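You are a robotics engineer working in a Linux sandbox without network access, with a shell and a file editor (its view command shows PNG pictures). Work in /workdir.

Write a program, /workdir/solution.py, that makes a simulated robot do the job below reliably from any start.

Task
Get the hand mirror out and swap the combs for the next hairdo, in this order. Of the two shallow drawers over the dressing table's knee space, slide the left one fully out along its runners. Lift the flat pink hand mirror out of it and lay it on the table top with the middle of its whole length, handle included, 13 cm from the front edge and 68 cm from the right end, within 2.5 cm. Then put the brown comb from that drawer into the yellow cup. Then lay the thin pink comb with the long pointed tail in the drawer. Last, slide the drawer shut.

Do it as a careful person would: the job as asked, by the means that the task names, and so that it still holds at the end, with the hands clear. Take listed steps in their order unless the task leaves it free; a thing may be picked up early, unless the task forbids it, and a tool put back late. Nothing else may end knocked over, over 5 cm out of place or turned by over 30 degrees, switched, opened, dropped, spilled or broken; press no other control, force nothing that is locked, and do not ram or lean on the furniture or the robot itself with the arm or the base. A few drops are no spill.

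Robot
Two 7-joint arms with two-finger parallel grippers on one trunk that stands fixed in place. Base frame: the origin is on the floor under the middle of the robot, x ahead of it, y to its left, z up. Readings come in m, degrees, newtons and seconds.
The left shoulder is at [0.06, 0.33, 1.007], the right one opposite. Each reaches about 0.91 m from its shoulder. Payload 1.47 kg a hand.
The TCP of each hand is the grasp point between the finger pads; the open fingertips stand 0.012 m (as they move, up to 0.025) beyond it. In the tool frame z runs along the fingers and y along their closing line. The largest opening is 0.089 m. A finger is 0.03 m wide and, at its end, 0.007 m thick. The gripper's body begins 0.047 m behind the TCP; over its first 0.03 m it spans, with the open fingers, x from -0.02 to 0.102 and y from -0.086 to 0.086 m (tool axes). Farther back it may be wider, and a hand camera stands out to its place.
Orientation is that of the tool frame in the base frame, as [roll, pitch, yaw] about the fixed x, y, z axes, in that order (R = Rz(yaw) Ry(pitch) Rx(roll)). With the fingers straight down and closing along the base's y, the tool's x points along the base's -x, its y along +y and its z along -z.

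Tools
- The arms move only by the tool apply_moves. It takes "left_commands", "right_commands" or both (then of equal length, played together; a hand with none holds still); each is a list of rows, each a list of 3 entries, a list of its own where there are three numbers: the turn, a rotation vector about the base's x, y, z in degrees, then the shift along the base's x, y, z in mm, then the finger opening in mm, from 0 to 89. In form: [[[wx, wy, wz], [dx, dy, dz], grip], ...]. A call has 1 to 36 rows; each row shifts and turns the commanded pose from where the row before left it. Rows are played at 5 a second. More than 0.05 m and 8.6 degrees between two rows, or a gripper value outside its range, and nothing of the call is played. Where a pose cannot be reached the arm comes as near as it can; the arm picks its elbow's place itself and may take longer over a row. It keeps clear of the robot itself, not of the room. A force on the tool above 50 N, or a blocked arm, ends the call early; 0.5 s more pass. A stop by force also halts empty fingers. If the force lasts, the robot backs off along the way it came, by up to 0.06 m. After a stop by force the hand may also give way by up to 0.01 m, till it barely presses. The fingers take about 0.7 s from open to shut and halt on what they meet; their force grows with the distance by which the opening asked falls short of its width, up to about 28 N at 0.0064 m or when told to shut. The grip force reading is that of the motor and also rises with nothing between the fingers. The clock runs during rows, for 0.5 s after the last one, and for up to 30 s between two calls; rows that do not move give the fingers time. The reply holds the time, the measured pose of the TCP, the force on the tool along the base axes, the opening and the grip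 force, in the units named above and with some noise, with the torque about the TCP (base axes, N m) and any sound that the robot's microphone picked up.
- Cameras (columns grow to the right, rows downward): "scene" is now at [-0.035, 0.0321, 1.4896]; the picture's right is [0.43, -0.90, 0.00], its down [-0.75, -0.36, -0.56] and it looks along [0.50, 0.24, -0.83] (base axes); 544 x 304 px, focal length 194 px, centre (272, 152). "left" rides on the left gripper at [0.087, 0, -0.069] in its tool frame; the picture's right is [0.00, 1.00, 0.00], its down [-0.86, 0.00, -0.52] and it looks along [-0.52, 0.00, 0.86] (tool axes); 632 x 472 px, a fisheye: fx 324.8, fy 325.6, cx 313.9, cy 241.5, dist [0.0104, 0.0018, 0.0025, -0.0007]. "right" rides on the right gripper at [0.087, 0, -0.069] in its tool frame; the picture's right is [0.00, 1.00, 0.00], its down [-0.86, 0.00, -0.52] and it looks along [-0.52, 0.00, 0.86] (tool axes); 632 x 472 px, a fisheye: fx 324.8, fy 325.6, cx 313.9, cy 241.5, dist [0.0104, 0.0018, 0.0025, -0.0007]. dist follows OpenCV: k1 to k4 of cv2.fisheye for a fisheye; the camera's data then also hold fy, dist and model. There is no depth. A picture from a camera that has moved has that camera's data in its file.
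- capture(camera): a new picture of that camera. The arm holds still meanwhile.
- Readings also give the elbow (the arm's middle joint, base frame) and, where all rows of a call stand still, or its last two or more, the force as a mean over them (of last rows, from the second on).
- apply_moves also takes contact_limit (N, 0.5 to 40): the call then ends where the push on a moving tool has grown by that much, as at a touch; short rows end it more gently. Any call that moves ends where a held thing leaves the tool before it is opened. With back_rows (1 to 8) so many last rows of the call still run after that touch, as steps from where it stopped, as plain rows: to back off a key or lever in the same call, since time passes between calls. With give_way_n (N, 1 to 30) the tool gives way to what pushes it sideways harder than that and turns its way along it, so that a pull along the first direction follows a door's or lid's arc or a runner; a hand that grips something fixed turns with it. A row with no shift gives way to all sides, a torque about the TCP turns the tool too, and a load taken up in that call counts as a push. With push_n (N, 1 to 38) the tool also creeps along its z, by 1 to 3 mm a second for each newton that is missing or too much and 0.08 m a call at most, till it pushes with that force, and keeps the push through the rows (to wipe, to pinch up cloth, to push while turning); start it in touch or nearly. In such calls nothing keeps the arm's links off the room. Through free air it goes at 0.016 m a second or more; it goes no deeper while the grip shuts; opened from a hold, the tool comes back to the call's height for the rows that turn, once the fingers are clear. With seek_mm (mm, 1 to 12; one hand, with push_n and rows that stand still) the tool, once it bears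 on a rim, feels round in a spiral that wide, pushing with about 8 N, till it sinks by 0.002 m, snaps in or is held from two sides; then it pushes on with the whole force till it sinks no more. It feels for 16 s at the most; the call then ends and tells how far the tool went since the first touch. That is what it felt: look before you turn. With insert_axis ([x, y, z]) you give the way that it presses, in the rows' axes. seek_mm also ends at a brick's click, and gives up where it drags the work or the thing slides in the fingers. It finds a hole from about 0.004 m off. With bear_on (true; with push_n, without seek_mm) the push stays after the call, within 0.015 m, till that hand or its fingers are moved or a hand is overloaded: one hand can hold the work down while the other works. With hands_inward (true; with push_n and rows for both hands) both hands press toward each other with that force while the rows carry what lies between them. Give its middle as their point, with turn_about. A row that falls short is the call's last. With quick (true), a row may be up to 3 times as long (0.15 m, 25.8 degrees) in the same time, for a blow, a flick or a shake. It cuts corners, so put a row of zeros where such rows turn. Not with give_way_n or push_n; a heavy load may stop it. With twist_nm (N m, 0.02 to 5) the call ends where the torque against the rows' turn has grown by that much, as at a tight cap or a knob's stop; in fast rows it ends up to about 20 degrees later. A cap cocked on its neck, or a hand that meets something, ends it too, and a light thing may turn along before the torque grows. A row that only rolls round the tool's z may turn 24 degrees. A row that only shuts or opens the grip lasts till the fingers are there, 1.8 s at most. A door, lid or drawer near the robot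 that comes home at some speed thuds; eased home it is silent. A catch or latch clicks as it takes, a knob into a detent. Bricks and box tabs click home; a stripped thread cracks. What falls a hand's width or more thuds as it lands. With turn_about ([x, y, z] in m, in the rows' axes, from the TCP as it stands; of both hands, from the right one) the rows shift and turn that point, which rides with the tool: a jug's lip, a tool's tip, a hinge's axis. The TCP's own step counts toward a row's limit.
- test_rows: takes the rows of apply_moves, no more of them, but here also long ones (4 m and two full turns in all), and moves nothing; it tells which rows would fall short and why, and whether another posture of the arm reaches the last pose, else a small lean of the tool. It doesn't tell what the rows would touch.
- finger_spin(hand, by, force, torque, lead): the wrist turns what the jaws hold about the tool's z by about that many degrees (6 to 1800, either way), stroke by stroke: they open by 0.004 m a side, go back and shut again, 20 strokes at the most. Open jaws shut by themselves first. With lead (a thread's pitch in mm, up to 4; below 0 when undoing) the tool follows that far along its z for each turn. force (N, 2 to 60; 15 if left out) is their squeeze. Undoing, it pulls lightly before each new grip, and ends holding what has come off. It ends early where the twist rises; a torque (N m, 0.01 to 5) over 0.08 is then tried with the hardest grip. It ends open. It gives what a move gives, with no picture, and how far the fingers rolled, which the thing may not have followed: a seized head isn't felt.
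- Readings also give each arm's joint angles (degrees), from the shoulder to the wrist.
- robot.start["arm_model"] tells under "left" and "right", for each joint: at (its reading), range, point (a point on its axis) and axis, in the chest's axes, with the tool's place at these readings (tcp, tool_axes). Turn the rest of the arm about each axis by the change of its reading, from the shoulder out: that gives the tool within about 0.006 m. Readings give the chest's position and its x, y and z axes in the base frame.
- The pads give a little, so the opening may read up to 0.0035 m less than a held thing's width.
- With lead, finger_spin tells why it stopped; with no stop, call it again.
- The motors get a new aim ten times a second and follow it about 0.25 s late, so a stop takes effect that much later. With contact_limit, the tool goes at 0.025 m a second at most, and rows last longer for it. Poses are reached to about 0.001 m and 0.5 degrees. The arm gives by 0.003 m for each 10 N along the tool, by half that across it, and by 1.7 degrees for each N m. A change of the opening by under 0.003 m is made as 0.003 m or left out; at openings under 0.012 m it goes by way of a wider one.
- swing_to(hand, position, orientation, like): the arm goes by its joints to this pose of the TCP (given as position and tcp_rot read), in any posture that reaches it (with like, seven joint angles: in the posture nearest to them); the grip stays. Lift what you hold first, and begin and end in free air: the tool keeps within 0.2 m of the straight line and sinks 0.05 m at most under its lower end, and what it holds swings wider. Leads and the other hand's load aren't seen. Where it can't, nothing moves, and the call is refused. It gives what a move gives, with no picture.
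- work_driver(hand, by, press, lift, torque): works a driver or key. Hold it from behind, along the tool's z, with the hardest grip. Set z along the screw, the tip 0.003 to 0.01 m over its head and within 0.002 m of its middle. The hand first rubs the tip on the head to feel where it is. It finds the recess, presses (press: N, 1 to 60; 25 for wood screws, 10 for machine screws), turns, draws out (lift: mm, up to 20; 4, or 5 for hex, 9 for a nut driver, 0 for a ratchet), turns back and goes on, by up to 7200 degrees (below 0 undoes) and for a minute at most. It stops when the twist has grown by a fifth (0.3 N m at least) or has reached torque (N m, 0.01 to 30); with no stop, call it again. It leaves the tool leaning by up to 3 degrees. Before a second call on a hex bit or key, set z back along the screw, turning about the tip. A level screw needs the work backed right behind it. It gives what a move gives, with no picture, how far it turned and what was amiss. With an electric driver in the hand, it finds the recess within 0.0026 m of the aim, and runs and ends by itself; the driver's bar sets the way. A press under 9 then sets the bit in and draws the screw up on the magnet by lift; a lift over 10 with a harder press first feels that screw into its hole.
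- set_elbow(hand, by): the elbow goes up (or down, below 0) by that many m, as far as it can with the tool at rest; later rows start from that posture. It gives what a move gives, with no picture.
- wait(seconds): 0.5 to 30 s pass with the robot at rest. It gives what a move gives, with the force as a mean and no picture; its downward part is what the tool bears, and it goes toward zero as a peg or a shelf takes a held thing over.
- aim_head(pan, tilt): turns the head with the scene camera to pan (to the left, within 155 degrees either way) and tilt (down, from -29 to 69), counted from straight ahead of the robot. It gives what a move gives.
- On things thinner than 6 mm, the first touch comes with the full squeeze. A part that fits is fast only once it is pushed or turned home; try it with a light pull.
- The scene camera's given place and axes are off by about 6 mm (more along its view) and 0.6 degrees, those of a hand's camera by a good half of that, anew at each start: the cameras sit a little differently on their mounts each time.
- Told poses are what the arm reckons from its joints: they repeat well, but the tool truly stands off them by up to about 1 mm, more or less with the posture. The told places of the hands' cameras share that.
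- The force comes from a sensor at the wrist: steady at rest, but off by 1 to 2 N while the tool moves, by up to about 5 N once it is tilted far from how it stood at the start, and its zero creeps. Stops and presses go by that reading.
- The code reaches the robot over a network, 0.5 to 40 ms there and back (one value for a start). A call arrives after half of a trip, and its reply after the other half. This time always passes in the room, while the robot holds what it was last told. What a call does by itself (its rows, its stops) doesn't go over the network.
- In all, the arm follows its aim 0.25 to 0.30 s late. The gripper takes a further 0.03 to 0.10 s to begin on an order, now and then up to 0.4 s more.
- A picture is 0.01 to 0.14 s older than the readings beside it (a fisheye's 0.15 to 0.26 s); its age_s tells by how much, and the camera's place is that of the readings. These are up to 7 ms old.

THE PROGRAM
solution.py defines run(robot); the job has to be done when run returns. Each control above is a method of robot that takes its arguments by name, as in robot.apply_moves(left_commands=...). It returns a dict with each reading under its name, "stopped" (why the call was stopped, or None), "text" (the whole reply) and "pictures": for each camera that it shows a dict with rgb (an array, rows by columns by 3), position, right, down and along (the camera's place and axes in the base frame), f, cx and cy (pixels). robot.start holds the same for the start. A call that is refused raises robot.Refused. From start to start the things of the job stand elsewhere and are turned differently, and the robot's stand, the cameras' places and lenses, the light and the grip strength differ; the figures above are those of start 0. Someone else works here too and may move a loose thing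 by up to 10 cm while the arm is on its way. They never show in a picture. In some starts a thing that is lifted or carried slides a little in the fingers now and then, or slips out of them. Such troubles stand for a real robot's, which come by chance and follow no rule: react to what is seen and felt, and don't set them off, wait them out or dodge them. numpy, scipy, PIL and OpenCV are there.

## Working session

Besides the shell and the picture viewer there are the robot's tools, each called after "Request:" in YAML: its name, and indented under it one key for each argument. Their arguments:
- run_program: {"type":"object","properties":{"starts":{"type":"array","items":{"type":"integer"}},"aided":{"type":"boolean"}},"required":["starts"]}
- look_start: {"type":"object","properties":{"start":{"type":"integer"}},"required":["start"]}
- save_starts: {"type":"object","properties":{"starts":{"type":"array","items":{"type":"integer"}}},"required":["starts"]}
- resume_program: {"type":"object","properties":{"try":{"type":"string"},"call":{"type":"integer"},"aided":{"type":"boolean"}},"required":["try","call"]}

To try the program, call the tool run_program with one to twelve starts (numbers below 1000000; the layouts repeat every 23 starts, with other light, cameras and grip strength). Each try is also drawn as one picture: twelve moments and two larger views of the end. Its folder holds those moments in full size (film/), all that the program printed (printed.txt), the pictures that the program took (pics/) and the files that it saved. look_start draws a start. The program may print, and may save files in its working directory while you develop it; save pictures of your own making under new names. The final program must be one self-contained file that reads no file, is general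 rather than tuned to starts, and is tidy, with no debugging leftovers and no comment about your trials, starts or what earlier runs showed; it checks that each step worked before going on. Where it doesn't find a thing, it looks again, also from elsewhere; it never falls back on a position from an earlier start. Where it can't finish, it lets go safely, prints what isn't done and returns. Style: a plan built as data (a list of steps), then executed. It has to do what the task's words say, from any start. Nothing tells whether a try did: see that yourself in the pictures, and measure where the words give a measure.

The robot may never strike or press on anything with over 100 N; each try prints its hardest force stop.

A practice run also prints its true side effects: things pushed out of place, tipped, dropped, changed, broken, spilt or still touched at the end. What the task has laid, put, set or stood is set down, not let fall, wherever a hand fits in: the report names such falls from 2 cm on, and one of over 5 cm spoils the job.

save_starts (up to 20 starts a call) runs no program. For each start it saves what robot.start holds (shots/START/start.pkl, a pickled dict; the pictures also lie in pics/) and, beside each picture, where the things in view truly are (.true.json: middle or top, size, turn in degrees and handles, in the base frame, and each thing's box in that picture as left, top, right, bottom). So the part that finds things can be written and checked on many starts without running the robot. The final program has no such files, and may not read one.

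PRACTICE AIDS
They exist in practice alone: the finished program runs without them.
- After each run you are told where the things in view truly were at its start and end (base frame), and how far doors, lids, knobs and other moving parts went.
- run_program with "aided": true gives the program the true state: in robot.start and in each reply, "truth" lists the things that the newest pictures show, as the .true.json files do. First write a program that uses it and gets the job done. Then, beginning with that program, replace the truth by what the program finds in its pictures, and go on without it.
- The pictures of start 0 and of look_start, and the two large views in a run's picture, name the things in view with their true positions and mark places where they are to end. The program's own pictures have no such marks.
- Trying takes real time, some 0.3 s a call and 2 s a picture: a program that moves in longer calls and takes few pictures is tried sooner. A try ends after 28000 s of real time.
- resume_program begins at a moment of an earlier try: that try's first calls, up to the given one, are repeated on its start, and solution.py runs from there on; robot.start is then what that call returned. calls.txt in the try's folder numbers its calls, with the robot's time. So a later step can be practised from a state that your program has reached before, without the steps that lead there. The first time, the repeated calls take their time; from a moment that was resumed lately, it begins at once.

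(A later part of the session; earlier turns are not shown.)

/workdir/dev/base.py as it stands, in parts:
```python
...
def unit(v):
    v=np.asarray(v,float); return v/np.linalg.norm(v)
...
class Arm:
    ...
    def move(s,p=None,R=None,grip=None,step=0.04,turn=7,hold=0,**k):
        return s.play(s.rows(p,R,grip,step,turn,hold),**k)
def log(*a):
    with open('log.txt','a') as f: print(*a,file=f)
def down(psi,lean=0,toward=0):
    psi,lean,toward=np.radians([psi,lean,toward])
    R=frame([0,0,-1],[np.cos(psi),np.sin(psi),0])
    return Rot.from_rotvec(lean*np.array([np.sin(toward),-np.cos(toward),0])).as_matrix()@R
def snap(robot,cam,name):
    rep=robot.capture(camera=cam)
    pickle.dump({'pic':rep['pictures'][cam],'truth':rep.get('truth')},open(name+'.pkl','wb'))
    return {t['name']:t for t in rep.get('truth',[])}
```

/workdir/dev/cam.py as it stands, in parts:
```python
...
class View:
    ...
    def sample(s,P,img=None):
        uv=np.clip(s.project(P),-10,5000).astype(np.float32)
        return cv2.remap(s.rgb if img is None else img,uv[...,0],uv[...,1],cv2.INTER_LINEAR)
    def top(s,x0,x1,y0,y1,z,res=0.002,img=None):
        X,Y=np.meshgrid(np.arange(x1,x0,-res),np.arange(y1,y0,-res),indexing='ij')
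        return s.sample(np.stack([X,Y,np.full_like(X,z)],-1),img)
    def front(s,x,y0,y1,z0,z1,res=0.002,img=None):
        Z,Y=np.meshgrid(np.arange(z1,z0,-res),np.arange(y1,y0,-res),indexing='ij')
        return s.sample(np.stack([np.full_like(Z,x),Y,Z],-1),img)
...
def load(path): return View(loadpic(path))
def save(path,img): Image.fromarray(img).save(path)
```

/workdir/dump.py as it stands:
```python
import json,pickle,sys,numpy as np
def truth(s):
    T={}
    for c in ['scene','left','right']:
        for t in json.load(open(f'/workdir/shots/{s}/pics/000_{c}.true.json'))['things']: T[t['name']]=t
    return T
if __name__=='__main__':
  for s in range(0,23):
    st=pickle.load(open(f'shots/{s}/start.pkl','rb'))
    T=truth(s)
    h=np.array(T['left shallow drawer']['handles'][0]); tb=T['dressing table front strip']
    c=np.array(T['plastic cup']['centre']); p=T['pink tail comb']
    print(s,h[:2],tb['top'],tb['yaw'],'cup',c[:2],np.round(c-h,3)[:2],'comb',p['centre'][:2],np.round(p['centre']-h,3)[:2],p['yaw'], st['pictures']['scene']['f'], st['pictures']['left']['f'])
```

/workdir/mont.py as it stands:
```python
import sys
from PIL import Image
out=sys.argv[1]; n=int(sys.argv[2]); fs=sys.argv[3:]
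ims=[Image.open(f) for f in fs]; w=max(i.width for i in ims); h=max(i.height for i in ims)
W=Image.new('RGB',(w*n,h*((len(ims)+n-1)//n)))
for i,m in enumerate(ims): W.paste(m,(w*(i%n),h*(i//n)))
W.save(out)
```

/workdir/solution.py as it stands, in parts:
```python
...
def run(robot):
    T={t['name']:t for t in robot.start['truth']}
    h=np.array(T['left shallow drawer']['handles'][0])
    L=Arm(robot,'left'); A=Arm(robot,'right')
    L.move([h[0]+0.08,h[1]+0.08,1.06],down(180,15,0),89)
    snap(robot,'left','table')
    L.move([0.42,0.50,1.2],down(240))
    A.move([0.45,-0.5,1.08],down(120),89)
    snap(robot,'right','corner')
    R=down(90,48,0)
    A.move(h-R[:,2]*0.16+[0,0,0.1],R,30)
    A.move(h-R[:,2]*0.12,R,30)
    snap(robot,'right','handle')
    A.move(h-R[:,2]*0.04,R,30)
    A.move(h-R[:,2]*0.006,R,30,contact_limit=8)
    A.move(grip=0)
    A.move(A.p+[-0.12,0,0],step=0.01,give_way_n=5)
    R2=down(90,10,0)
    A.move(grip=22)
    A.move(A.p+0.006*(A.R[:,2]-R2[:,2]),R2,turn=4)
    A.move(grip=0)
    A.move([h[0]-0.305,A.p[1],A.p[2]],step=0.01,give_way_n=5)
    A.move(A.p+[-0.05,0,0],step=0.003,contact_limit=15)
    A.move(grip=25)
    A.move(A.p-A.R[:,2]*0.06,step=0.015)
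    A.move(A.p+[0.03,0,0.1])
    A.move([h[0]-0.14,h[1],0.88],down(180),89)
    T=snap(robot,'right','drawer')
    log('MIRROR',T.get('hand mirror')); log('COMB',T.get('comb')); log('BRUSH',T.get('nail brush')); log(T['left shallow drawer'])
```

```bash
cd /workdir; python3 - <<'E'
import sys,glob; sys.path[:0]=['/workdir/dev','/workdir']
from cam import *
ims=[]
for s in range(23):
    d=sorted(glob.glob(f'runs/00[4-9]_start{s}'))[-1]
    D=pickle.load(open(d+'/drawer.pkl','rb')); T={t['name']:t for t in D['truth']}
    h=np.array(T['left shallow drawer']['handles'][0]); e=h+[0.348,0,0]
    f=lambda n: (np.round(np.array(T[n]['centre'])-e,3)[:2].tolist(),T[n]['centre'][2],T[n]['yaw'],T[n]['tilt']) if n in T else None
    import re
    fs=[l for l in open(d+'/log.txt') if 'right t' in l]
    print(s,T['left shallow drawer']['now'],'M',f('hand mirror'),'C',f('comb'),'B',f('nail brush'),re.search(r'f (\[.*?\])',fs[9]).group(1), re.search(r'open (\S+ \S+)',fs[9]).group(1))
    im=View(D['pic']).top(e[0]-0.33,e[0]+0.13,e[1]-0.17,e[1]+0.17,0.654,0.0015)[:306,:226].copy()
    cv2.putText(im,str(s),(3,18),0,0.6,(255,0,0),2); ims.append(im)
ims.append(ims[0]*0)
save('pics/a.png',np.vstack([np.hstack(ims[i:i+8]) for i in (0,8,16)]))
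E
```

```text
0 0.32 M ([-0.029, -0.001], 0.656, -90.0, 0) C ([-0.246, 0.008], 0.652, -90.0, 0) B ([0.061, -0.001], 0.667, -90.0, 0) [15.9  0.5  7.1] 0.01 28.2
1 0.3199 M ([-0.213, 0.0], 0.656, -90.0, 0) C ([-0.053, 0.033], 0.652, -47.0, 0) B ([0.057, 0.0], 0.667, -90.0, 0) [10.3  1.7  0.6] 0.0099 21.4
2 0.3198 M ([-0.172, -0.002], 0.656, -90.0, 0) C ([-0.004, -0.088], 0.652, -176.0, 0) B ([0.054, -0.001], 0.667, -90.0, 0) [10.8  0.2  0.4] 0.0096 27.7
3 0.3199 M ([-0.218, -0.001], 0.656, -90.0, 0) C ([-0.046, -0.001], 0.652, -85.0, 0) B ([0.044, -0.001], 0.667, -90.0, 0) [11.9  2.   1.4] 0.0099 28.0
4 0.3198 M ([-0.231, 0.001], 0.656, -90.0, 0) C ([-0.121, 0.0], 0.652, -85.0, 0) B ([-0.031, 0.0], 0.667, -90.0, 0) [8.7 1.2 0.1] 0.0096 27.8
5 0.3197 M ([-0.175, -0.002], 0.656, -90.0, 0) C ([-0.047, 0.0], 0.652, -85.0, 0) B ([0.043, 0.0], 0.667, -90.0, 0) [7.8 1.5 0.9] 0.0097 28.2
6 0.32 M ([-0.22, 0.006], 0.656, -90.0, 0) C ([-0.04, -0.001], 0.652, -85.0, 0) B ([0.05, -0.001], 0.667, -90.0, 0) [14.4  0.7  3.9] 0.0101 28.5
7 0.32 M ([-0.16, 0.001], 0.656, -90.0, 0) C ([-0.048, -0.033], 0.652, 83.0, 0) B ([0.04, 0.0], 0.667, -90.0, 0) [10.9  1.4  4. ] 0.01 27.7
8 0.32 M ([-0.223, 0.001], 0.656, -90.0, 0) C ([-0.113, 0.0], 0.652, -85.0, 0) B ([-0.023, 0.0], 0.667, -90.0, 0) [9.2 0.9 3.1] 0.0095 27.8
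9 0.3199 M ([-0.134, 0.001], 0.656, -90.0, 0) C ([-0.001, 0.02], 0.652, 95.0, 0) B ([0.066, 0.0], 0.667, -90.0, 0) [10.   1.6  1.3] 0.0097 24.4
10 0.32 M ([-0.217, 0.007], 0.656, -90.0, 0) C ([-0.017, -0.031], 0.652, 86.0, 0) B ([0.04, 0.0], 0.667, -90.0, 0) [13.2  1.8  1.3] 0.01 21.2
11 0.3196 M ([-0.156, -0.003], 0.656, -90.0, 0) C ([-0.039, 0.0], 0.652, -85.0, 0) B ([0.051, 0.0], 0.667, -90.0, 0) [ 7.5  1.8 -0.1] 0.0097 26.9
12 0.32 M ([-0.188, -0.001], 0.656, -90.0, 0) C ([-0.037, 0.0], 0.652, -85.0, 0) B ([0.053, 0.0], 0.667, -90.0, 0) [16.   2.2  2.8] 0.01 27.5
13 0.3198 M ([-0.208, 0.007], 0.656, -90.0, 0) C ([-0.065, 0.034], 0.652, -69.0, 0) B ([0.023, 0.0], 0.667, -90.0, 0) [9.5 2.4 0.9] 0.0097 27.7
14 0.32 M ([-0.194, 0.007], 0.656, -90.0, 0) C ([-0.044, 0.015], 0.652, 69.0, 0) B ([0.052, 0.0], 0.667, -90.0, 0) [15.1  2.8  3.5] 0.01 20.6
15 0.3199 M ([-0.201, -0.006], 0.656, -90.0, 0) C ([-0.061, 0.0], 0.652, -85.0, 0) B ([0.029, 0.0], 0.667, -90.0, 0) [9.9 2.4 0.7] 0.0096 28.3
16 0.32 M ([-0.191, -0.003], 0.656, -90.0, 0) C ([-0.052, 0.0], 0.652, -85.0, 0) B ([0.038, 0.0], 0.667, -90.0, 0) [13.4  1.8  0.6] 0.0099 27.7
17 0.32 M ([-0.203, 0.001], 0.656, -90.0, 0) C ([-0.059, 0.0], 0.652, -85.0, 0) B ([0.031, 0.0], 0.667, -90.0, 0) [12.8  2.4  2.6] 0.0101 21.1
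18 0.32 M ([-0.214, 0.001], 0.656, -90.0, 0) C ([-0.058, -0.023], 0.652, 79.0, 0) B ([0.062, -0.001], 0.667, -90.0, 0) [14.1  0.9  5.8] 0.0099 20.0
19 0.32 M ([-0.158, 0.005], 0.656, -90.0, 0) C ([0.002, -0.014], 0.652, 85.0, 0) B ([0.075, 0.0], 0.667, -90.0, 0) [7.8 0.4 2.2] 0.0101 27.7
20 0.32 M ([-0.231, 0.001], 0.656, -90.0, 0) C ([-0.117, -0.011], 0.652, 84.0, 0) B ([-0.031, 0.0], 0.667, -90.0, 0) [16.8  1.5  4.5] 0.0101 19.2
21 0.32 M ([-0.182, -0.004], 0.656, -90.0, 0) C ([-0.032, -0.012], 0.652, -92.0, 0) B ([0.057, -0.001], 0.667, -90.0, 0) [13.8  2.6  1. ] 0.0096 27.9
22 0.32 M ([-0.165, 0.001], 0.656, -90.0, 0) C ([-0.055, 0.0], 0.652, -85.0, 0) B ([0.035, 0.0], 0.667, -90.0, 0) [14.3  2.6  2. ] 0.01 27.4
```

View /workdir/pics/a.png

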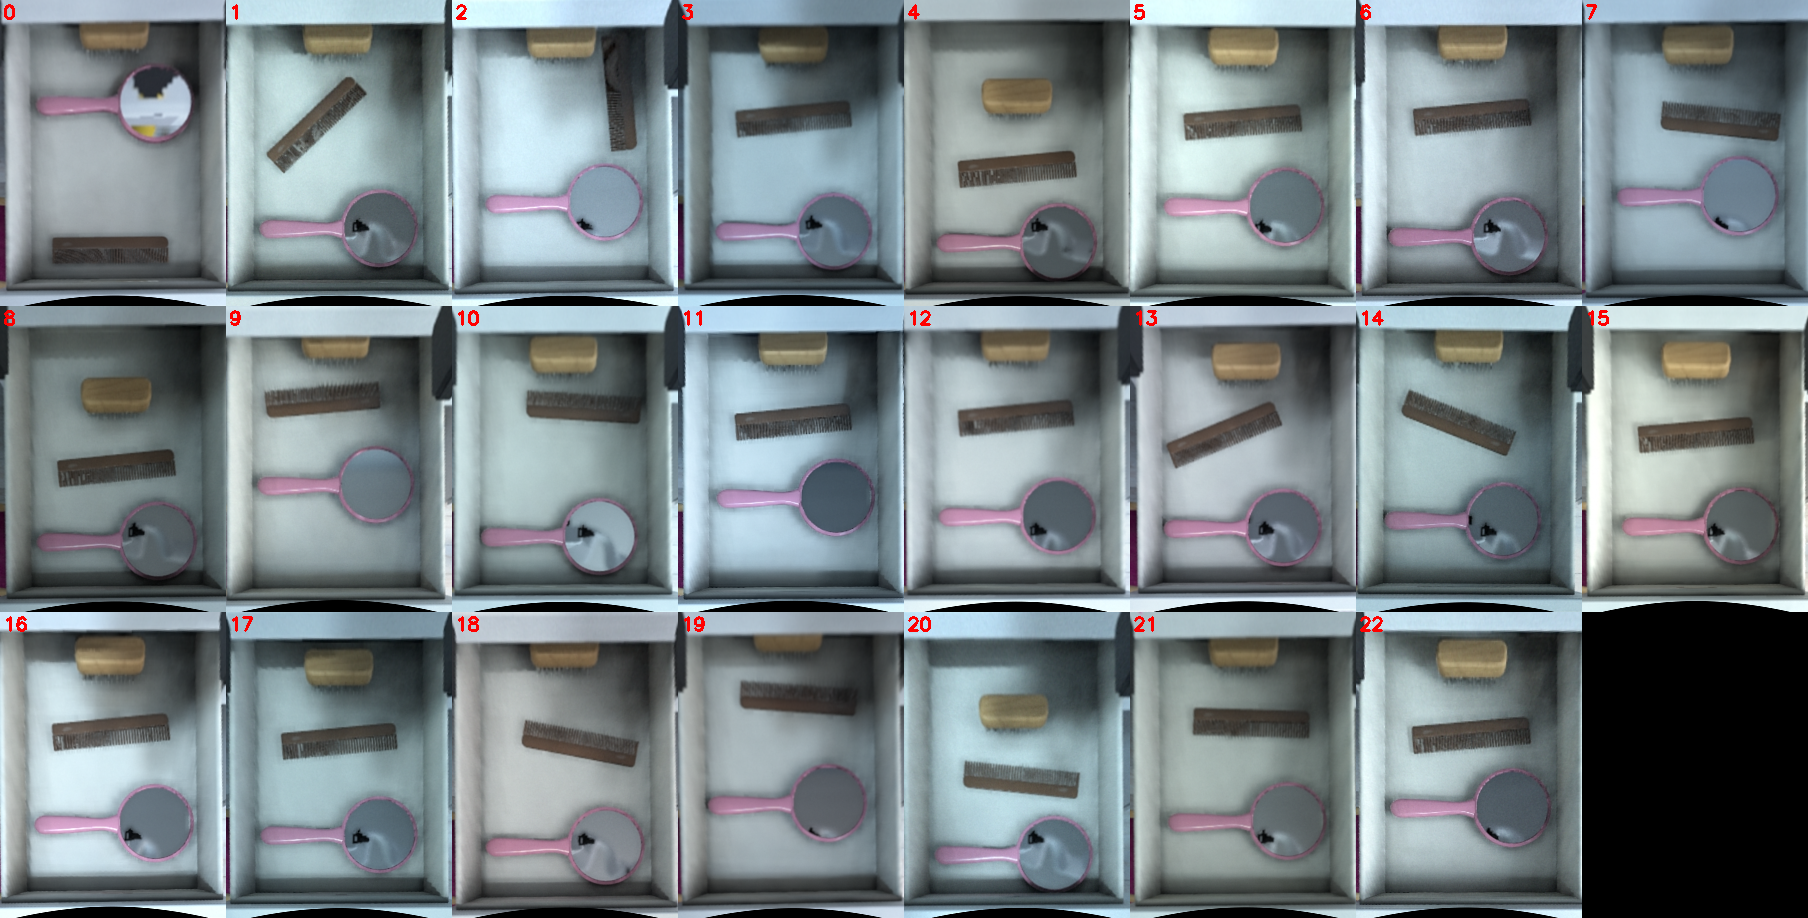

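```bash
cd /workdir
cat dev/base.py > solution.py; cat >> solution.py <<'E'
def run(robot):
    L=Arm(robot,'left'); A=Arm(robot,'right')
    A.move([0.42,-0.12,1.05],down(180),89)
    L.move([0.42,0.2,1.16],down(270),89)
    L.move([0.42,0.10,1.16],down(270,90,-90),89)
    snap(robot,'left','g180_89'); 
    A.move([0.42,-0.12,1.05],down(90),89)
    snap(robot,'left','g90_89')
    for g in (55,30,0):
        A.move(grip=g,hold=2); snap(robot,'left',f'g90_{g}'); snap(robot,'right',f'own_{g}')
    A.move([0.42,-0.12,1.05],down(0),0)
    snap(robot,'left','g0_0')
    A.move([0.42,-0.02,1.2],down(0),0)
    snap(robot,'left','near0_0')
    A.move([0.42,-0.02,1.2],down(-90),0)
    snap(robot,'left','near270_0')
    A.move(grip=55,hold=2)
    snap(robot,'left','near270_55')
E
```

```text
(no output)
```

Request:
run_program:
  starts: [0]
  aided: true

```text
start 0: the program ran to its end; ended at 25 s after 23 calls; force stops 0; side effects: none; picture: runs/007_start0/film.png
truly, at the start (base frame, m): left shallow drawer middle [0.764, 0.182, 0.665], slid to 0.0 (shut 0.0, open 0.32); dressing table front strip top [0.73, -0.2, 0.76], turned -90.0 degrees; plastic cup middle [0.643, 0.124, 0.81], turned 57.0 degrees; pink tail comb middle [0.758, 0.151, 0.762], turned 72.0 degrees; tablet power button middle [0.509, 0.523, 0.951], slid to -0.0 (shut 0.0, open 0.001); grey tablet middle [0.455, 0.525, 0.856], turned -39.0 degrees; tray release button middle [0.397, 0.422, 0.74], slid to -0.0 (shut 0.0, open 0.006); grey tablet stand middle [0.452, 0.521, 0.813], turned -39.0 degrees
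truly, at the end (base frame, m): left shallow drawer middle [0.764, 0.182, 0.665], slid to 0.0 (shut 0.0, open 0.32); dressing table front strip top [0.73, -0.2, 0.76], turned -90.0 degrees; plastic cup middle [0.643, 0.124, 0.81], turned 57.0 degrees; pink tail comb middle [0.758, 0.151, 0.762], turned 72.0 degrees
truly, parts that move: left shallow drawer slides from 0 (shut) to 320 (open) mm: 0 at the start, 0 to 0 on the way, 0 at the end; tablet power button slides from 0 (shut) to 1 (open) mm: -0 at the start, -0 to -0 on the way, -0 at the end; tray release button slides from 0 (shut) to 6 (open) mm: -0 at the start, -0 to -0 on the way, -0 at the end
```

```bash
cd /workdir; d=$(ls -d runs/*_start0 | tail -1); echo $d; cut -c1-80 $d/log.txt; python3 - $d <<'E'
import sys,glob; sys.path[:0]=['/workdir/dev','/workdir']
from cam import *
d=sys.argv[1]; ims=[]
def side(name,y,z0,res,xr,zr):
    v=View(pickle.load(open(f'{d}/{name}.pkl','rb'))['pic'])
    zs=np.arange(zr[1],zr[0],-res); xs=np.arange(-xr,xr,res)
    Z,X=np.meshgrid(zs+z0,xs+0.42,indexing='ij')
    im=v.sample(np.stack([X,np.full_like(X,y),Z],-1)); im=(255*(im/255.)**0.6).astype(np.uint8)
    for k in range(-20,30):
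        if k%2: continue
        c=int((k*0.01+xr)/res); r=int((zr[1]-k*0.01)/res)
        if 0<=c<im.shape[1]: im[::3,c]=(255,0,0) if k else (0,200,0)
        if 0<=r<im.shape[0]: im[r,::3]=(255,0,0) if k else (0,200,0)
    cv2.putText(im,name,(3,14),0,0.5,(0,0,255),1)
    return im[:400,:400]
a=[side(n,-0.12,1.05,0.0006,0.1202,(-0.0402,0.2)) for n in ['g180_89','g90_89','g90_55','g90_30']]
b=[side('g90_0',-0.12,1.05,0.0006,0.1202,(-0.0402,0.2))]+[side(n,-0.02,1.2,0.00035,0.0701,(-0.0401,0.1)) for n in ['near0_0','near270_0','near270_55']]
save('pics/a.png',np.vstack([np.hstack(a),np.hstack(b)]))
E
```

```text
runs/007_start0
   right t 1.2 p [ 0.4199 -0.1209  1.0505] [180.0, -0.2, 179.9] f [-0.2  0.1  0.
   left t 4.3 p [0.4203 0.1995 1.1609] [-180.0, 0.0, -90.1] f [-0.1 -0.1  0. ] t
   left t 7.5 p [0.4201 0.0994 1.159 ] [65.8, -89.8, 24.3] f [-0.4  0.4 -0.9] tq
   right t 10.7 p [ 0.4203 -0.1186  1.0502] [-179.8, 0.0, 89.7] f [0.3 0.3 0.2] 
   right t 12.7 p [ 0.4197 -0.1189  1.0501] [-179.8, 0.1, 90.3] f [-0.2  0.3  0.
   right t 14.1 p [ 0.4197 -0.1189  1.0501] [-179.8, 0.1, 90.3] f [0.3 0.1 0.2] 
   right t 15.5 p [ 0.4197 -0.1189  1.0501] [-179.8, 0.1, 90.3] f [0.  0.2 0. ] 
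   right t 18.8 p [ 0.4197 -0.1203  1.0503] [179.8, 0.3, -0.5] f [-0.1  0.   0.1
   right t 20.4 p [ 0.4203 -0.0198  1.1995] [179.9, -0.2, 0.0] f [-0.3  0.1  0.4
   right t 23.5 p [ 0.4204 -0.0191  1.1995] [179.9, 0.1, -89.9] f [0. 0. 0.] tq 
   right t 25.1 p [ 0.4204 -0.0191  1.1994] [179.9, 0.1, -89.9] f [-0.3  0.1  0.
```

View /workdir/pics/a.png

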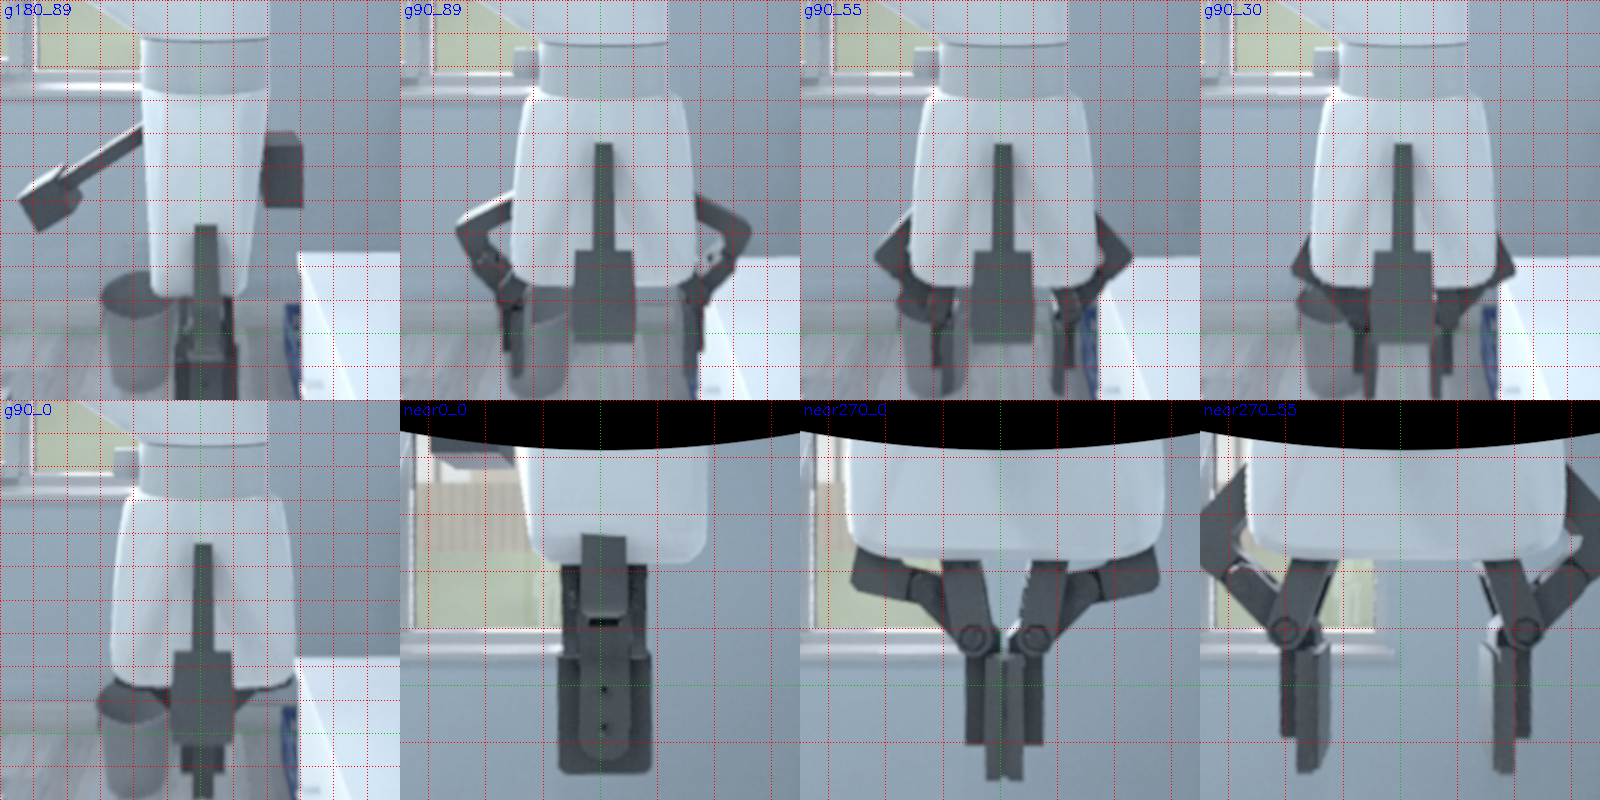

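```bash
cd /workdir
cat > dev/data.py <<'E'
import glob,pickle,numpy as np
def survey(s,name):
    d=sorted(glob.glob(f'/workdir/runs/00[4-6]_start{s}'))[-1]
    D=pickle.load(open(f'{d}/{name}.pkl','rb')); T={t['name']:t for t in D['truth']}
    D2=pickle.load(open(f'{d}/drawer.pkl','rb')); T2={t['name']:t for t in D2['truth']}
    top=T2['dressing table front strip']['top']
    return D['pic'],{**T2,**T},np.array([top[0]-0.13,top[1]+0.3825,0])
E
python3 - <<'E'
import sys,glob; sys.path[:0]=['/workdir/dev','/workdir']
from cam import *; from data import *
def grid(im,a0,da,b0,db,step):
    im=im.copy()
    for k in range(-60,60):
        r=int(round((k*step-a0)/da)); c=int(round((k*step-b0)/db))
        if 0<=r<im.shape[0]: im[r,::6]=(255,0,0); cv2.putText(im,'%.2f'%(k*step),(0,r),0,0.35,(0,0,160),1)
        if 0<=c<im.shape[1]: im[::6,c]=(255,0,0); cv2.putText(im,'%.2f'%(k*step),(c,10),0,0.35,(0,0,160),1)
    return im
def avg(ims):
    a=np.array(ims,float); w=(a.sum(-1,keepdims=True)>0); m=a.sum(0)/np.maximum(w.sum(0),1)
    return np.clip((m-50)*1.6,0,255).astype(np.uint8)
A=[];B=[];C=[];D=[]
for s in range(23):
    p,T,e=survey(s,'corner'); v=load(f'shots/{s}/pics/000_right')
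    A.append(v.front(e[0]+0.004,e[1]-1.05,e[1]+0.25,0.3,0.8,0.001)[:500,:1300])
    p,T,e=survey(s,'handle'); B.append(View(p).front(e[0]+0.004,e[1]-0.2,e[1]+0.2,0.58,0.80,0.0005)[:440,:800])
    p,T,e=survey(s,'drawer'); C.append(View(p).top(e[0]-0.34,e[0]+0.1,e[1]-0.25,e[1]+0.25,0.65,0.001)[:440,:500])
print(View(p).eye-e)
save('pics/a.png',np.vstack([grid(avg(A),0.8,-0.001,0.25,-0.001,0.1),np.hstack([grid(avg(B),0.8,-0.0005,0.2,-0.0005,0.05),grid(avg(C),0.1,-0.001,0.25,-0.001,0.05)])]))
E
```

```text
[-0.2535  0.0013  0.9491]
```

View /workdir/pics/a.png

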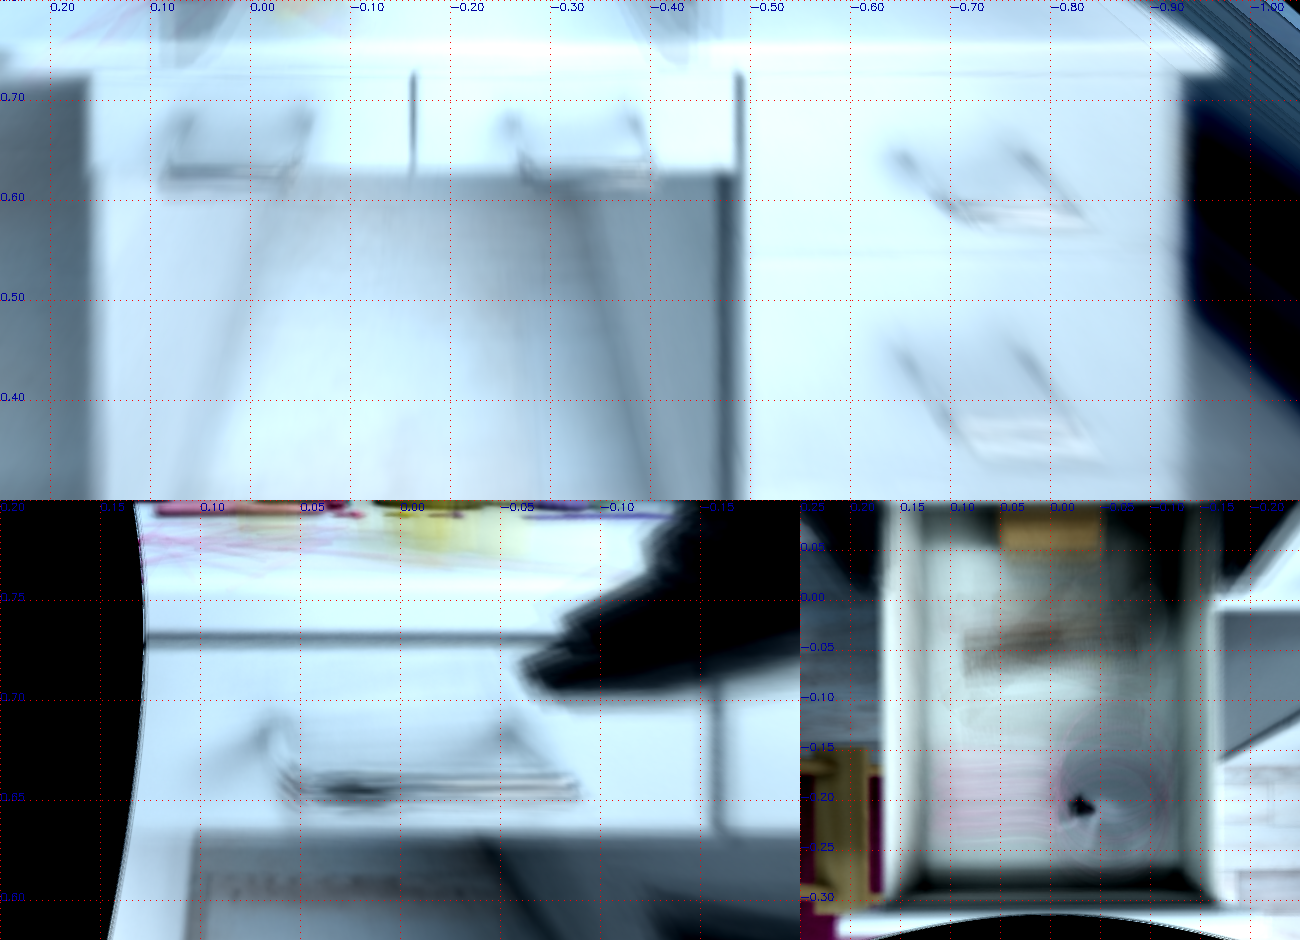

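```bash
cd /workdir; python3 - <<'E'
import sys,glob; sys.path[:0]=['/workdir/dev','/workdir']
from cam import *; from data import *
from scipy.signal import find_peaks
from scipy.ndimage import gaussian_filter1d as g1
def views(name):
    out=[]
    for s in range(23):
        p,T,e=survey(s,name if name not in('left','right') else 'corner')
        out.append((View(p) if name not in('left','right') else load(f'shots/{s}/pics/000_{name}'),e))
    return out
V={n:views(n) for n in ['left','right','corner','handle','drawer','table']}
def prof(name,p0,p1,along,label,idx):
    t=np.linspace(0,1,400)[:,None,None]; a=np.linspace(0,1,30)[None,:,None]
    P=np.array(p0)+t*(np.array(p1)-p0)+a*np.array(along)
    m=np.median([v.sample(P+e).mean((1,2)) for v,e in V[name]],0); m=np.mean([np.median(v.sample(P+e).mean(2),1) for v,e in V[name]],0)
    d=g1(m,2,order=1); pk,_=find_peaks(abs(d),height=max(0.12,abs(d).max()*0.08),prominence=0.08)
    print(label,name,'eye',np.round(np.mean([v.eye-e for v,e in V[name]],0),3),[(round(float(P[k,0,idx]),4),round(float(d[k]),1)) for k in pk])
prof('handle',[0,0.09,0.80],[0,0.09,0.6],[0,0.015,0],'z@x0',2)
prof('handle',[-0.028,-0.03,0.72],[-0.028,-0.03,0.66],[0,0.06,0],'bar',2)
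prof('right',[0,-0.23,0.80],[0,-0.23,0.6],[0,0.04,0],'z@x0',2)
prof('left',[0,-0.14,0.80],[0,-0.14,0.6],[0,0.04,0],'z@x0',2)
prof('table',[0.05,-0.2,0.76],[-0.05,-0.2,0.76],[0,0.1,0],'x@top',0)
prof('drawer',[0,-0.05,0.80],[0,-0.05,0.70],[0,0.1,0],'z@x0',2)
prof('corner',[0.03,-0.9,0.76],[0.03,-1.05,0.76],[0.1,0,0],'end',1)
prof('right',[0.03,-0.9,0.76],[0.03,-1.05,0.76],[0.1,0,0],'end',1)
for n in ['left','right','handle','corner']:
    prof(n,[0.01,0.25,0.69],[0.01,-0.55,0.69],[0,0,0.02],'y gaps',1)
for n in ['left','right','corner']:
    prof(n,[0.01,0.25,0.45],[0.01,-0.55,0.45],[0,0,0.1],'y legs',1)
    prof(n,[0.01,-0.85,0.55],[0.01,-1.0,0.55],[0,0,0.1],'y ped',1)
prof('drawer',[-0.15,0.2,0.65],[-0.15,-0.2,0.65],[0.04,0,0],'walls',1)
prof('drawer',[-0.22,0.07,0.65],[-0.315,0.07,0.65],[0,0.04,0],'front',0)
v=load('runs/003_start0/pics/031_right'); V['one']=[(v,np.array([0.6,0.1825,0]))]
prof('one',[-0.15,0.35,0.65],[-0.15,-0.2,0.65],[0.04,0,0],'walls',1)
prof('one',[-0.22,-0.1,0.65],[-0.36,-0.1,0.65],[0,0.01,0],'front',0)
E
```

```text
z@x0 handle eye [-0.169  0.087  0.811] [(0.799, 1.0), (0.7955, -6.9), (0.792, 11.2), (0.787, 1.4), (0.783, -1.3), (0.7749, 2.2), (0.7674, 1.3), (0.7554, -1.3), (0.7358, -7.7), (0.7313, 3.2), (0.7273, 5.4), (0.6401, -3.6), (0.6311, -1.6)]
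bar handle eye [-0.169  0.087  0.811] [(0.7101, -0.3), (0.7039, -0.3), (0.6958, -0.4), (0.6932, 0.3), (0.691, -1.7), (0.6878, 2.3), (0.6862, -2.9), (0.6833, 1.8), (0.6814, -0.7), (0.6786, 1.3), (0.6746, 0.6), (0.6684, -2.2), (0.6647, -1.7)]
z@x0 right eye [-0.325 -0.204  1.19 ] [(0.7664, 0.5), (0.7514, -0.4), (0.7409, -0.2), (0.7373, 0.3), (0.7303, -0.5), (0.7253, 0.5), (0.6426, -1.2), (0.6336, -1.6), (0.602, 0.2)]
z@x0 left eye [-0.337  0.116  1.198] [(0.7694, 0.6), (0.7439, -0.6), (0.7368, 0.4), (0.7308, -0.3), (0.7193, 0.2), (0.6416, -2.3), (0.6025, 0.3)]
x@top table eye [-0.05   0.08   1.104] [(0.0447, 0.5), (0.0079, 0.4), (-0.0021, -0.7), (-0.0107, -2.9), (-0.0164, -0.6), (-0.0252, 2.7), (-0.033, -0.9), (-0.0402, -0.5), (-0.0425, 0.5), (-0.0447, 0.9)]
z@x0 drawer eye [-0.254 -0.     0.948] [(0.7644, 0.6), (0.7612, 0.7), (0.7556, -0.5), (0.7331, -4.4), (0.7206, 0.8), (0.7148, 0.8)]
end corner eye [-0.211 -0.523  1.148] [(-0.9549, -2.5), (-1.0008, 0.3), (-1.0331, 0.2)]
end right eye [-0.325 -0.204  1.19 ] [(-0.9541, -1.4), (-0.9981, -1.0), (-1.0086, -0.3), (-1.0229, -0.5), (-1.0387, -0.5), (-1.0425, -0.5)]
y gaps left eye [-0.337  0.116  1.198] [(0.246, -10.3), (0.1578, 15.2), (-0.163, -8.4), (-0.1751, 7.1), (-0.4919, -4.1), (-0.5079, 3.0)]
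y gaps right eye [-0.325 -0.204  1.19 ] [(0.1678, 9.2), (-0.0648, 0.9), (-0.157, -9.1), (-0.167, 8.9), (-0.4878, -10.7), (-0.4999, 9.9)]
y gaps handle eye [-0.169  0.087  0.811] [(0.1297, 36.8), (-0.0708, -9.2), (-0.145, 3.1), (-0.1711, 7.7), (-0.5299, -18.7)]
y gaps corner eye [-0.211 -0.523  1.148] [(-0.1249, 2.0), (-0.1751, 10.7), (-0.2292, 11.6), (-0.2773, 9.6), (-0.3335, 1.8), (-0.4818, -11.5), (-0.4939, 10.9)]
y legs left eye [-0.337  0.116  1.198] [(0.1718, 10.7), (0.1538, 3.1), (0.1317, -1.8), (-0.4558, -4.0), (-0.5039, 6.5)]
y ped left eye [-0.337  0.116  1.198] [(-0.8673, -0.7), (-0.8823, -0.5), (-0.903, -0.6), (-0.918, -0.8), (-0.9658, -0.5), (-0.9812, -0.2)]
y legs right eye [-0.325 -0.204  1.19 ] [(0.1638, 6.7), (-0.0147, 0.8), (-0.2212, -0.9), (-0.3294, -0.9), (-0.3655, 1.0), (-0.4698, -5.1), (-0.4979, 9.4)]
y ped right eye [-0.325 -0.204  1.19 ] [(-0.9455, -2.3)]
y legs corner eye [-0.211 -0.523  1.148] [(-0.0969, 1.5), (-0.145, 9.9), (-0.1951, 11.3), (-0.2432, 8.9), (-0.2974, 1.4), (-0.4217, -0.9), (-0.4518, -1.1), (-0.4738, -1.2), (-0.4919, 8.0)]
y ped corner eye [-0.211 -0.523  1.148] [(-0.9402, -2.3), (-0.9598, -0.9), (-0.9898, -0.6)]
walls drawer eye [-0.254 -0.     0.948] [(0.1669, 7.3), (0.1539, -1.5), (0.1398, -2.2), (0.1328, -2.0), (0.1218, 2.8), (0.0957, 0.7), (0.0827, -0.6), (0.0015, -1.1), (-0.0075, -0.8), (-0.0206, -1.1), (-0.0366, -0.6), (-0.0536, -0.6), (-0.0917, 0.6), (-0.1258, -1.1), (-0.1378, 1.9), (-0.1569, 4.1), (-0.1739, -3.1)]
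front drawer eye [-0.254 -0.     0.948] [(-0.2224, 0.3), (-0.2252, -0.4), (-0.2424, -0.3), (-0.25, -0.2), (-0.2617, -0.9), (-0.2686, -1.4), (-0.2752, -0.9), (-0.2886, 0.8), (-0.2929, 1.5), (-0.2998, -0.7), (-0.3057, 0.8), (-0.3117, 2.6)]
walls one eye [-0.306 -0.275  1.218] [(0.2949, 8.3), (0.2163, -3.4), (0.1805, 18.4), (0.1474, -1.8), (0.1143, 1.6), (-0.1173, 16.6), (-0.1407, -9.2)]
front one eye [-0.306 -0.275  1.218] [(-0.2618, -1.3), (-0.2846, 2.5), (-0.2888, -3.5), (-0.2933, 13.4), (-0.3144, -6.6)]
```

```bash
cd /workdir
cat dev/base.py > solution.py; cat >> solution.py <<'E'
def tip(w): return .012+np.sqrt(.0547**2-(.035-(.089-w)/2)**2)-.042
def run(robot):
    A=Arm(robot,'right'); T=snap(robot,'right','d0')
    top=T['dressing table front strip']['top']; e=np.array([top[0]-0.13,top[1]+0.3825,0])
    def touch(name,d):
        r=A.move(A.p+d,step=0.002,contact_limit=3); log('TOUCH',name,np.round(A.p-e,4),A.f,r['stopped']); A.move(A.p-unit(d)*0.01)
    A.move(e+[-0.08,0.0,0.78],down(180),0); A.move(e+[-0.08,0.05,0.69]); touch('floor',[0,0,-0.03])
    A.move(e+[-0.08,0.05,0.78]); A.move(e+[-0.1,0.135,0.77]); touch('walltop',[0,0,-0.07])
    A.move(e+[-0.1,0.1,0.77]); A.move(e+[-0.1,0.1,0.712]); touch('wall',[0,0.04,0])
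    A.move(e+[-0.1,-0.1,0.712]); touch('wall r',[0,-0.04,0])
    A.move(e+[-0.2,0.0,0.8]); A.move(e+[-0.31,0.0,0.78],down(90)); touch('front top',[0,0,-0.05])
    A.move(e+[-0.25,0.0,0.78]); A.move(e+[-0.25,0.0,0.712]); touch('front',[-0.06,0,0])
    A.move(e+[-0.25,0.0,0.8]); A.move(e+[-0.03,-0.08,0.765]); touch('edge',[0.05,0,0])
    A.move(e+[-0.15,0,0.85]); A.move(e+[-0.15,0,0.85],down(0),50)
    c=np.array(T['comb']['centre']); R=down(0,55,0)
    off=R@[-0.015,0,tip(0.05)]
    p=np.array([c[0]-0.008,c[1],0.654])-off
    A.move(p+[-0.08,0,0.06],R); snap(robot,'right','d1')
    A.move(p+[-0.03,0,0.012]); A.move(p+[0,0,0.008],contact_limit=4); snap(robot,'right','d2'); snap(robot,'scene','d2s')
    A.move(p+[0,0,-0.01],step=0.001,contact_limit=3); log('TOUCH comb',A.p+off-e,A.f)
    A.move(A.p+[-0.11,0,0],step=0.008); log('AFTER',A.p+off-e,A.f)
    A.move(A.p+[0,0,0.03]); T=snap(robot,'right','d3'); log('COMB',T['comb'])
E
```

```text
(no output)
```

Request:
resume_program:
  try: "006_start19"
  call: 21
  aided: true

```text
start 19: the program ran to its end; ended at 113 s after 40 calls; force stops 0; side effects: hand mirror was dragged, not carried; picture: runs/008_start19/film.png
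truly, at the start (base frame, m): left shallow drawer middle [0.764, 0.132, 0.665], slid to 0.0 (shut 0.0, open 0.32); dressing table front strip top [0.73, -0.25, 0.76], turned -90.0 degrees; plastic cup middle [0.753, 0.165, 0.81], turned -89.0 degrees; pink tail comb middle [0.647, 0.197, 0.762], turned -95.0 degrees; tablet power button middle [0.51, 0.473, 0.951], slid to -0.0 (shut 0.0, open 0.001); grey tablet middle [0.455, 0.475, 0.856], turned -40.0 degrees; tray release button middle [0.397, 0.372, 0.74], slid to -0.0 (shut 0.0, open 0.006); grey tablet stand middle [0.452, 0.471, 0.813], turned -40.0 degrees
truly, at the end (base frame, m): left shallow drawer middle [0.444, 0.132, 0.665], slid to 0.32 (shut 0.0, open 0.32); hand mirror middle [0.42, 0.136, 0.656], turned -88.0 degrees; dressing table front strip top [0.73, -0.25, 0.76], turned -90.0 degrees; comb middle [0.587, 0.117, 0.652], turned 86.0 degrees; plastic cup middle [0.753, 0.165, 0.81], turned -89.0 degrees; pink tail comb middle [0.647, 0.197, 0.762], turned -95.0 degrees; left shallow drawer tray top [0.502, 0.132, 0.65], turned -90.0 degrees; nail brush middle [0.675, 0.132, 0.667], turned -90.0 degrees; tablet power button middle [0.51, 0.473, 0.951], slid to -0.0 (shut 0.0, open 0.001); tray release button middle [0.397, 0.372, 0.74], slid to -0.0 (shut 0.0, open 0.006); grey tablet middle [0.455, 0.475, 0.856], turned -40.0 degrees; grey tablet stand middle [0.452, 0.471, 0.813], turned -40.0 degrees; pink hair bobble middle [0.875, 0.05, 0.764], turned -80.0 degrees; high chair tray middle [0.399, 0.528, 0.741], slid to 0.0 (shut 0.0, open 0.07); pink elastic middle [0.891, 0.053, 0.763]; right shallow drawer middle [0.764, -0.193, 0.665], slid to 0.0 (shut 0.0, open 0.32)
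truly, parts that move: left shallow drawer slides from 0 (shut) to 320 (open) mm: 0 at the start, 0 to 320 on the way, 320 at the end; tablet power button slides from 0 (shut) to 1 (open) mm: -0 at the start, -0 to -0 on the way, -0 at the end; tray release button slides from 0 (shut) to 6 (open) mm: -0 at the start, -0 to -0 on the way, -0 at the end; spray trigger turns from 0 (shut) to 18 (open) degrees: -0 at the start, -0 to -0 on the way, -0 at the end; high chair tray slides from 0 (shut) to 70 (open) mm: 0 at the start, 0 to 0 on the way, 0 at the end; right shallow drawer slides from 0 (shut) to 320 (open) mm: 0 at the start, 0 to 0 on the way, 0 at the end; pink claw clip jaw turns from 0 (shut) to 58 (open) degrees: -0 at the start, -0 to -0 on the way, -0 at the end
```

```bash
cd /workdir; d=$(ls -d runs/* | tail -1); echo $d; grep -v '^   ' $d/log.txt; tail -10 $d/log.txt | grep '^   '| cut -c1-250
```

```text
runs/008_start19
TOUCH floor [-0.0794  0.0501  0.6743] [-0.1  0.   0.3] stopped in row 11 (right hand): the force on the tool changed by as much as was asked; the commanded pose now lies on the row's line, as far along as the tool got
TOUCH walltop [-0.0944  0.1065  0.7039] [ 0.1 -0.2  0.1] None
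TOUCH wall [-0.1017  0.1132  0.712 ] [-0.1 -0.1  0.3] None
TOUCH wall r [-0.1    -0.1155  0.7115] [-0.1  0.5 -0.1] stopped in row 11 (right hand): the force on the tool changed by as much as was asked; the commanded pose now lies on the row's line, as far along as the tool got
TOUCH front top [-3.099e-01 -3.000e-04  7.523e-01] [-0.3 -0.2  0.6] stopped in row 17 (right hand): the force on the tool changed by as much as was asked; the commanded pose now lies on the row's line, as far along as the tool got
TOUCH front [-2.774e-01 -3.000e-04  7.122e-01] [ 0.6  0.3 -0.1] stopped in row 16 (right hand): the force on the tool changed by as much as was asked; the commanded pose now lies on the row's line, as far along as the tool got
TOUCH edge [-0.0124 -0.0798  0.7651] [-0.5  0.1 -0.2] stopped in row 12 (right hand): the force on the tool changed by as much as was asked; the commanded pose now lies on the row's line, as far along as the tool got
TOUCH comb [-0.00610714 -0.0141      0.65343135] [-0.2 -0.5  1.5]
AFTER [-0.11630714 -0.0144      0.65373135] [0.2 0.  1.5]
COMB {'name': 'comb', 'centre': [0.587, 0.117, 0.652], 'size': [0.175, 0.04, 0.004], 'yaw': 86.0, 'tilt': 0, 'foot_top_z': [0.65, 0.654]}
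   right t 100.7 p [0.4499 0.1329 0.8497] [179.8, 0.1, -0.1] f [-0.1  0.1  0.2] tq [-0.01, -0.02, 0.0] open 0.05 0.1 q [55.6, 33.0, -7.0, 91.3, 4.5, 56.2, 47.2] stop None []
   right t 103.0 p [0.5046 0.1179 0.7397] [-179.9, -55.0, 0.2] f [-0.3 -0.4  0.4] tq [0.03, 0.03, 0.07] open 0.05 0.0 q [104.6, 69.0, -58.8, 111.5, -26.7, 1.9, 106.9] stop None []
   right t 104.2 p [0.5543 0.1172 0.6899] [-180.0, -54.9, 0.2] f [-0.4  0.1  0.4] tq [-0.02, 0.02, -0.01] open 0.05 0.2 q [94.6, 78.0, -55.9, 100.2, -24.4, 0.2, 107.0] stop None []
   right t 105.9 p [0.584  0.1179 0.6882] [-180.0, -54.9, 0.2] f [-0.3 -0.4  0.6] tq [0.03, 0.05, 0.05] open 0.05 0.1 q [89.2, 79.1, -55.0, 94.9, -24.3, 0.6, 104.8] stop None []
   right t 109.1 p [0.5841 0.1184 0.6786] [179.9, -54.9, 0.3] f [-0.2 -0.5  1.5] tq [0.03, 0.09, 0.07] open 0.05 0.2 q [88.9, 80.6, -54.9, 93.7, -23.7, 0.7, 105.3] stop stopped in row 13 (right hand): the force on the tool changed by as much as was a
   right t 112.5 p [0.4739 0.1181 0.6789] [179.9, -55.0, 0.3] f [0.2 0.  1.5] tq [0.01, 0.05, 0.08] open 0.05 0.0 q [108.2, 77.9, -56.5, 110.6, -20.2, 1.1, 110.4] stop None []
   right t 113.2 p [0.473  0.1179 0.7081] [-180.0, -54.9, 0.2] f [-0.2 -0.3  0.3] tq [0.02, 0.01, 0.05] open 0.05 0.0 q [109.3, 73.4, -57.8, 113.4, -21.0, 1.6, 107.9] stop None []
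```

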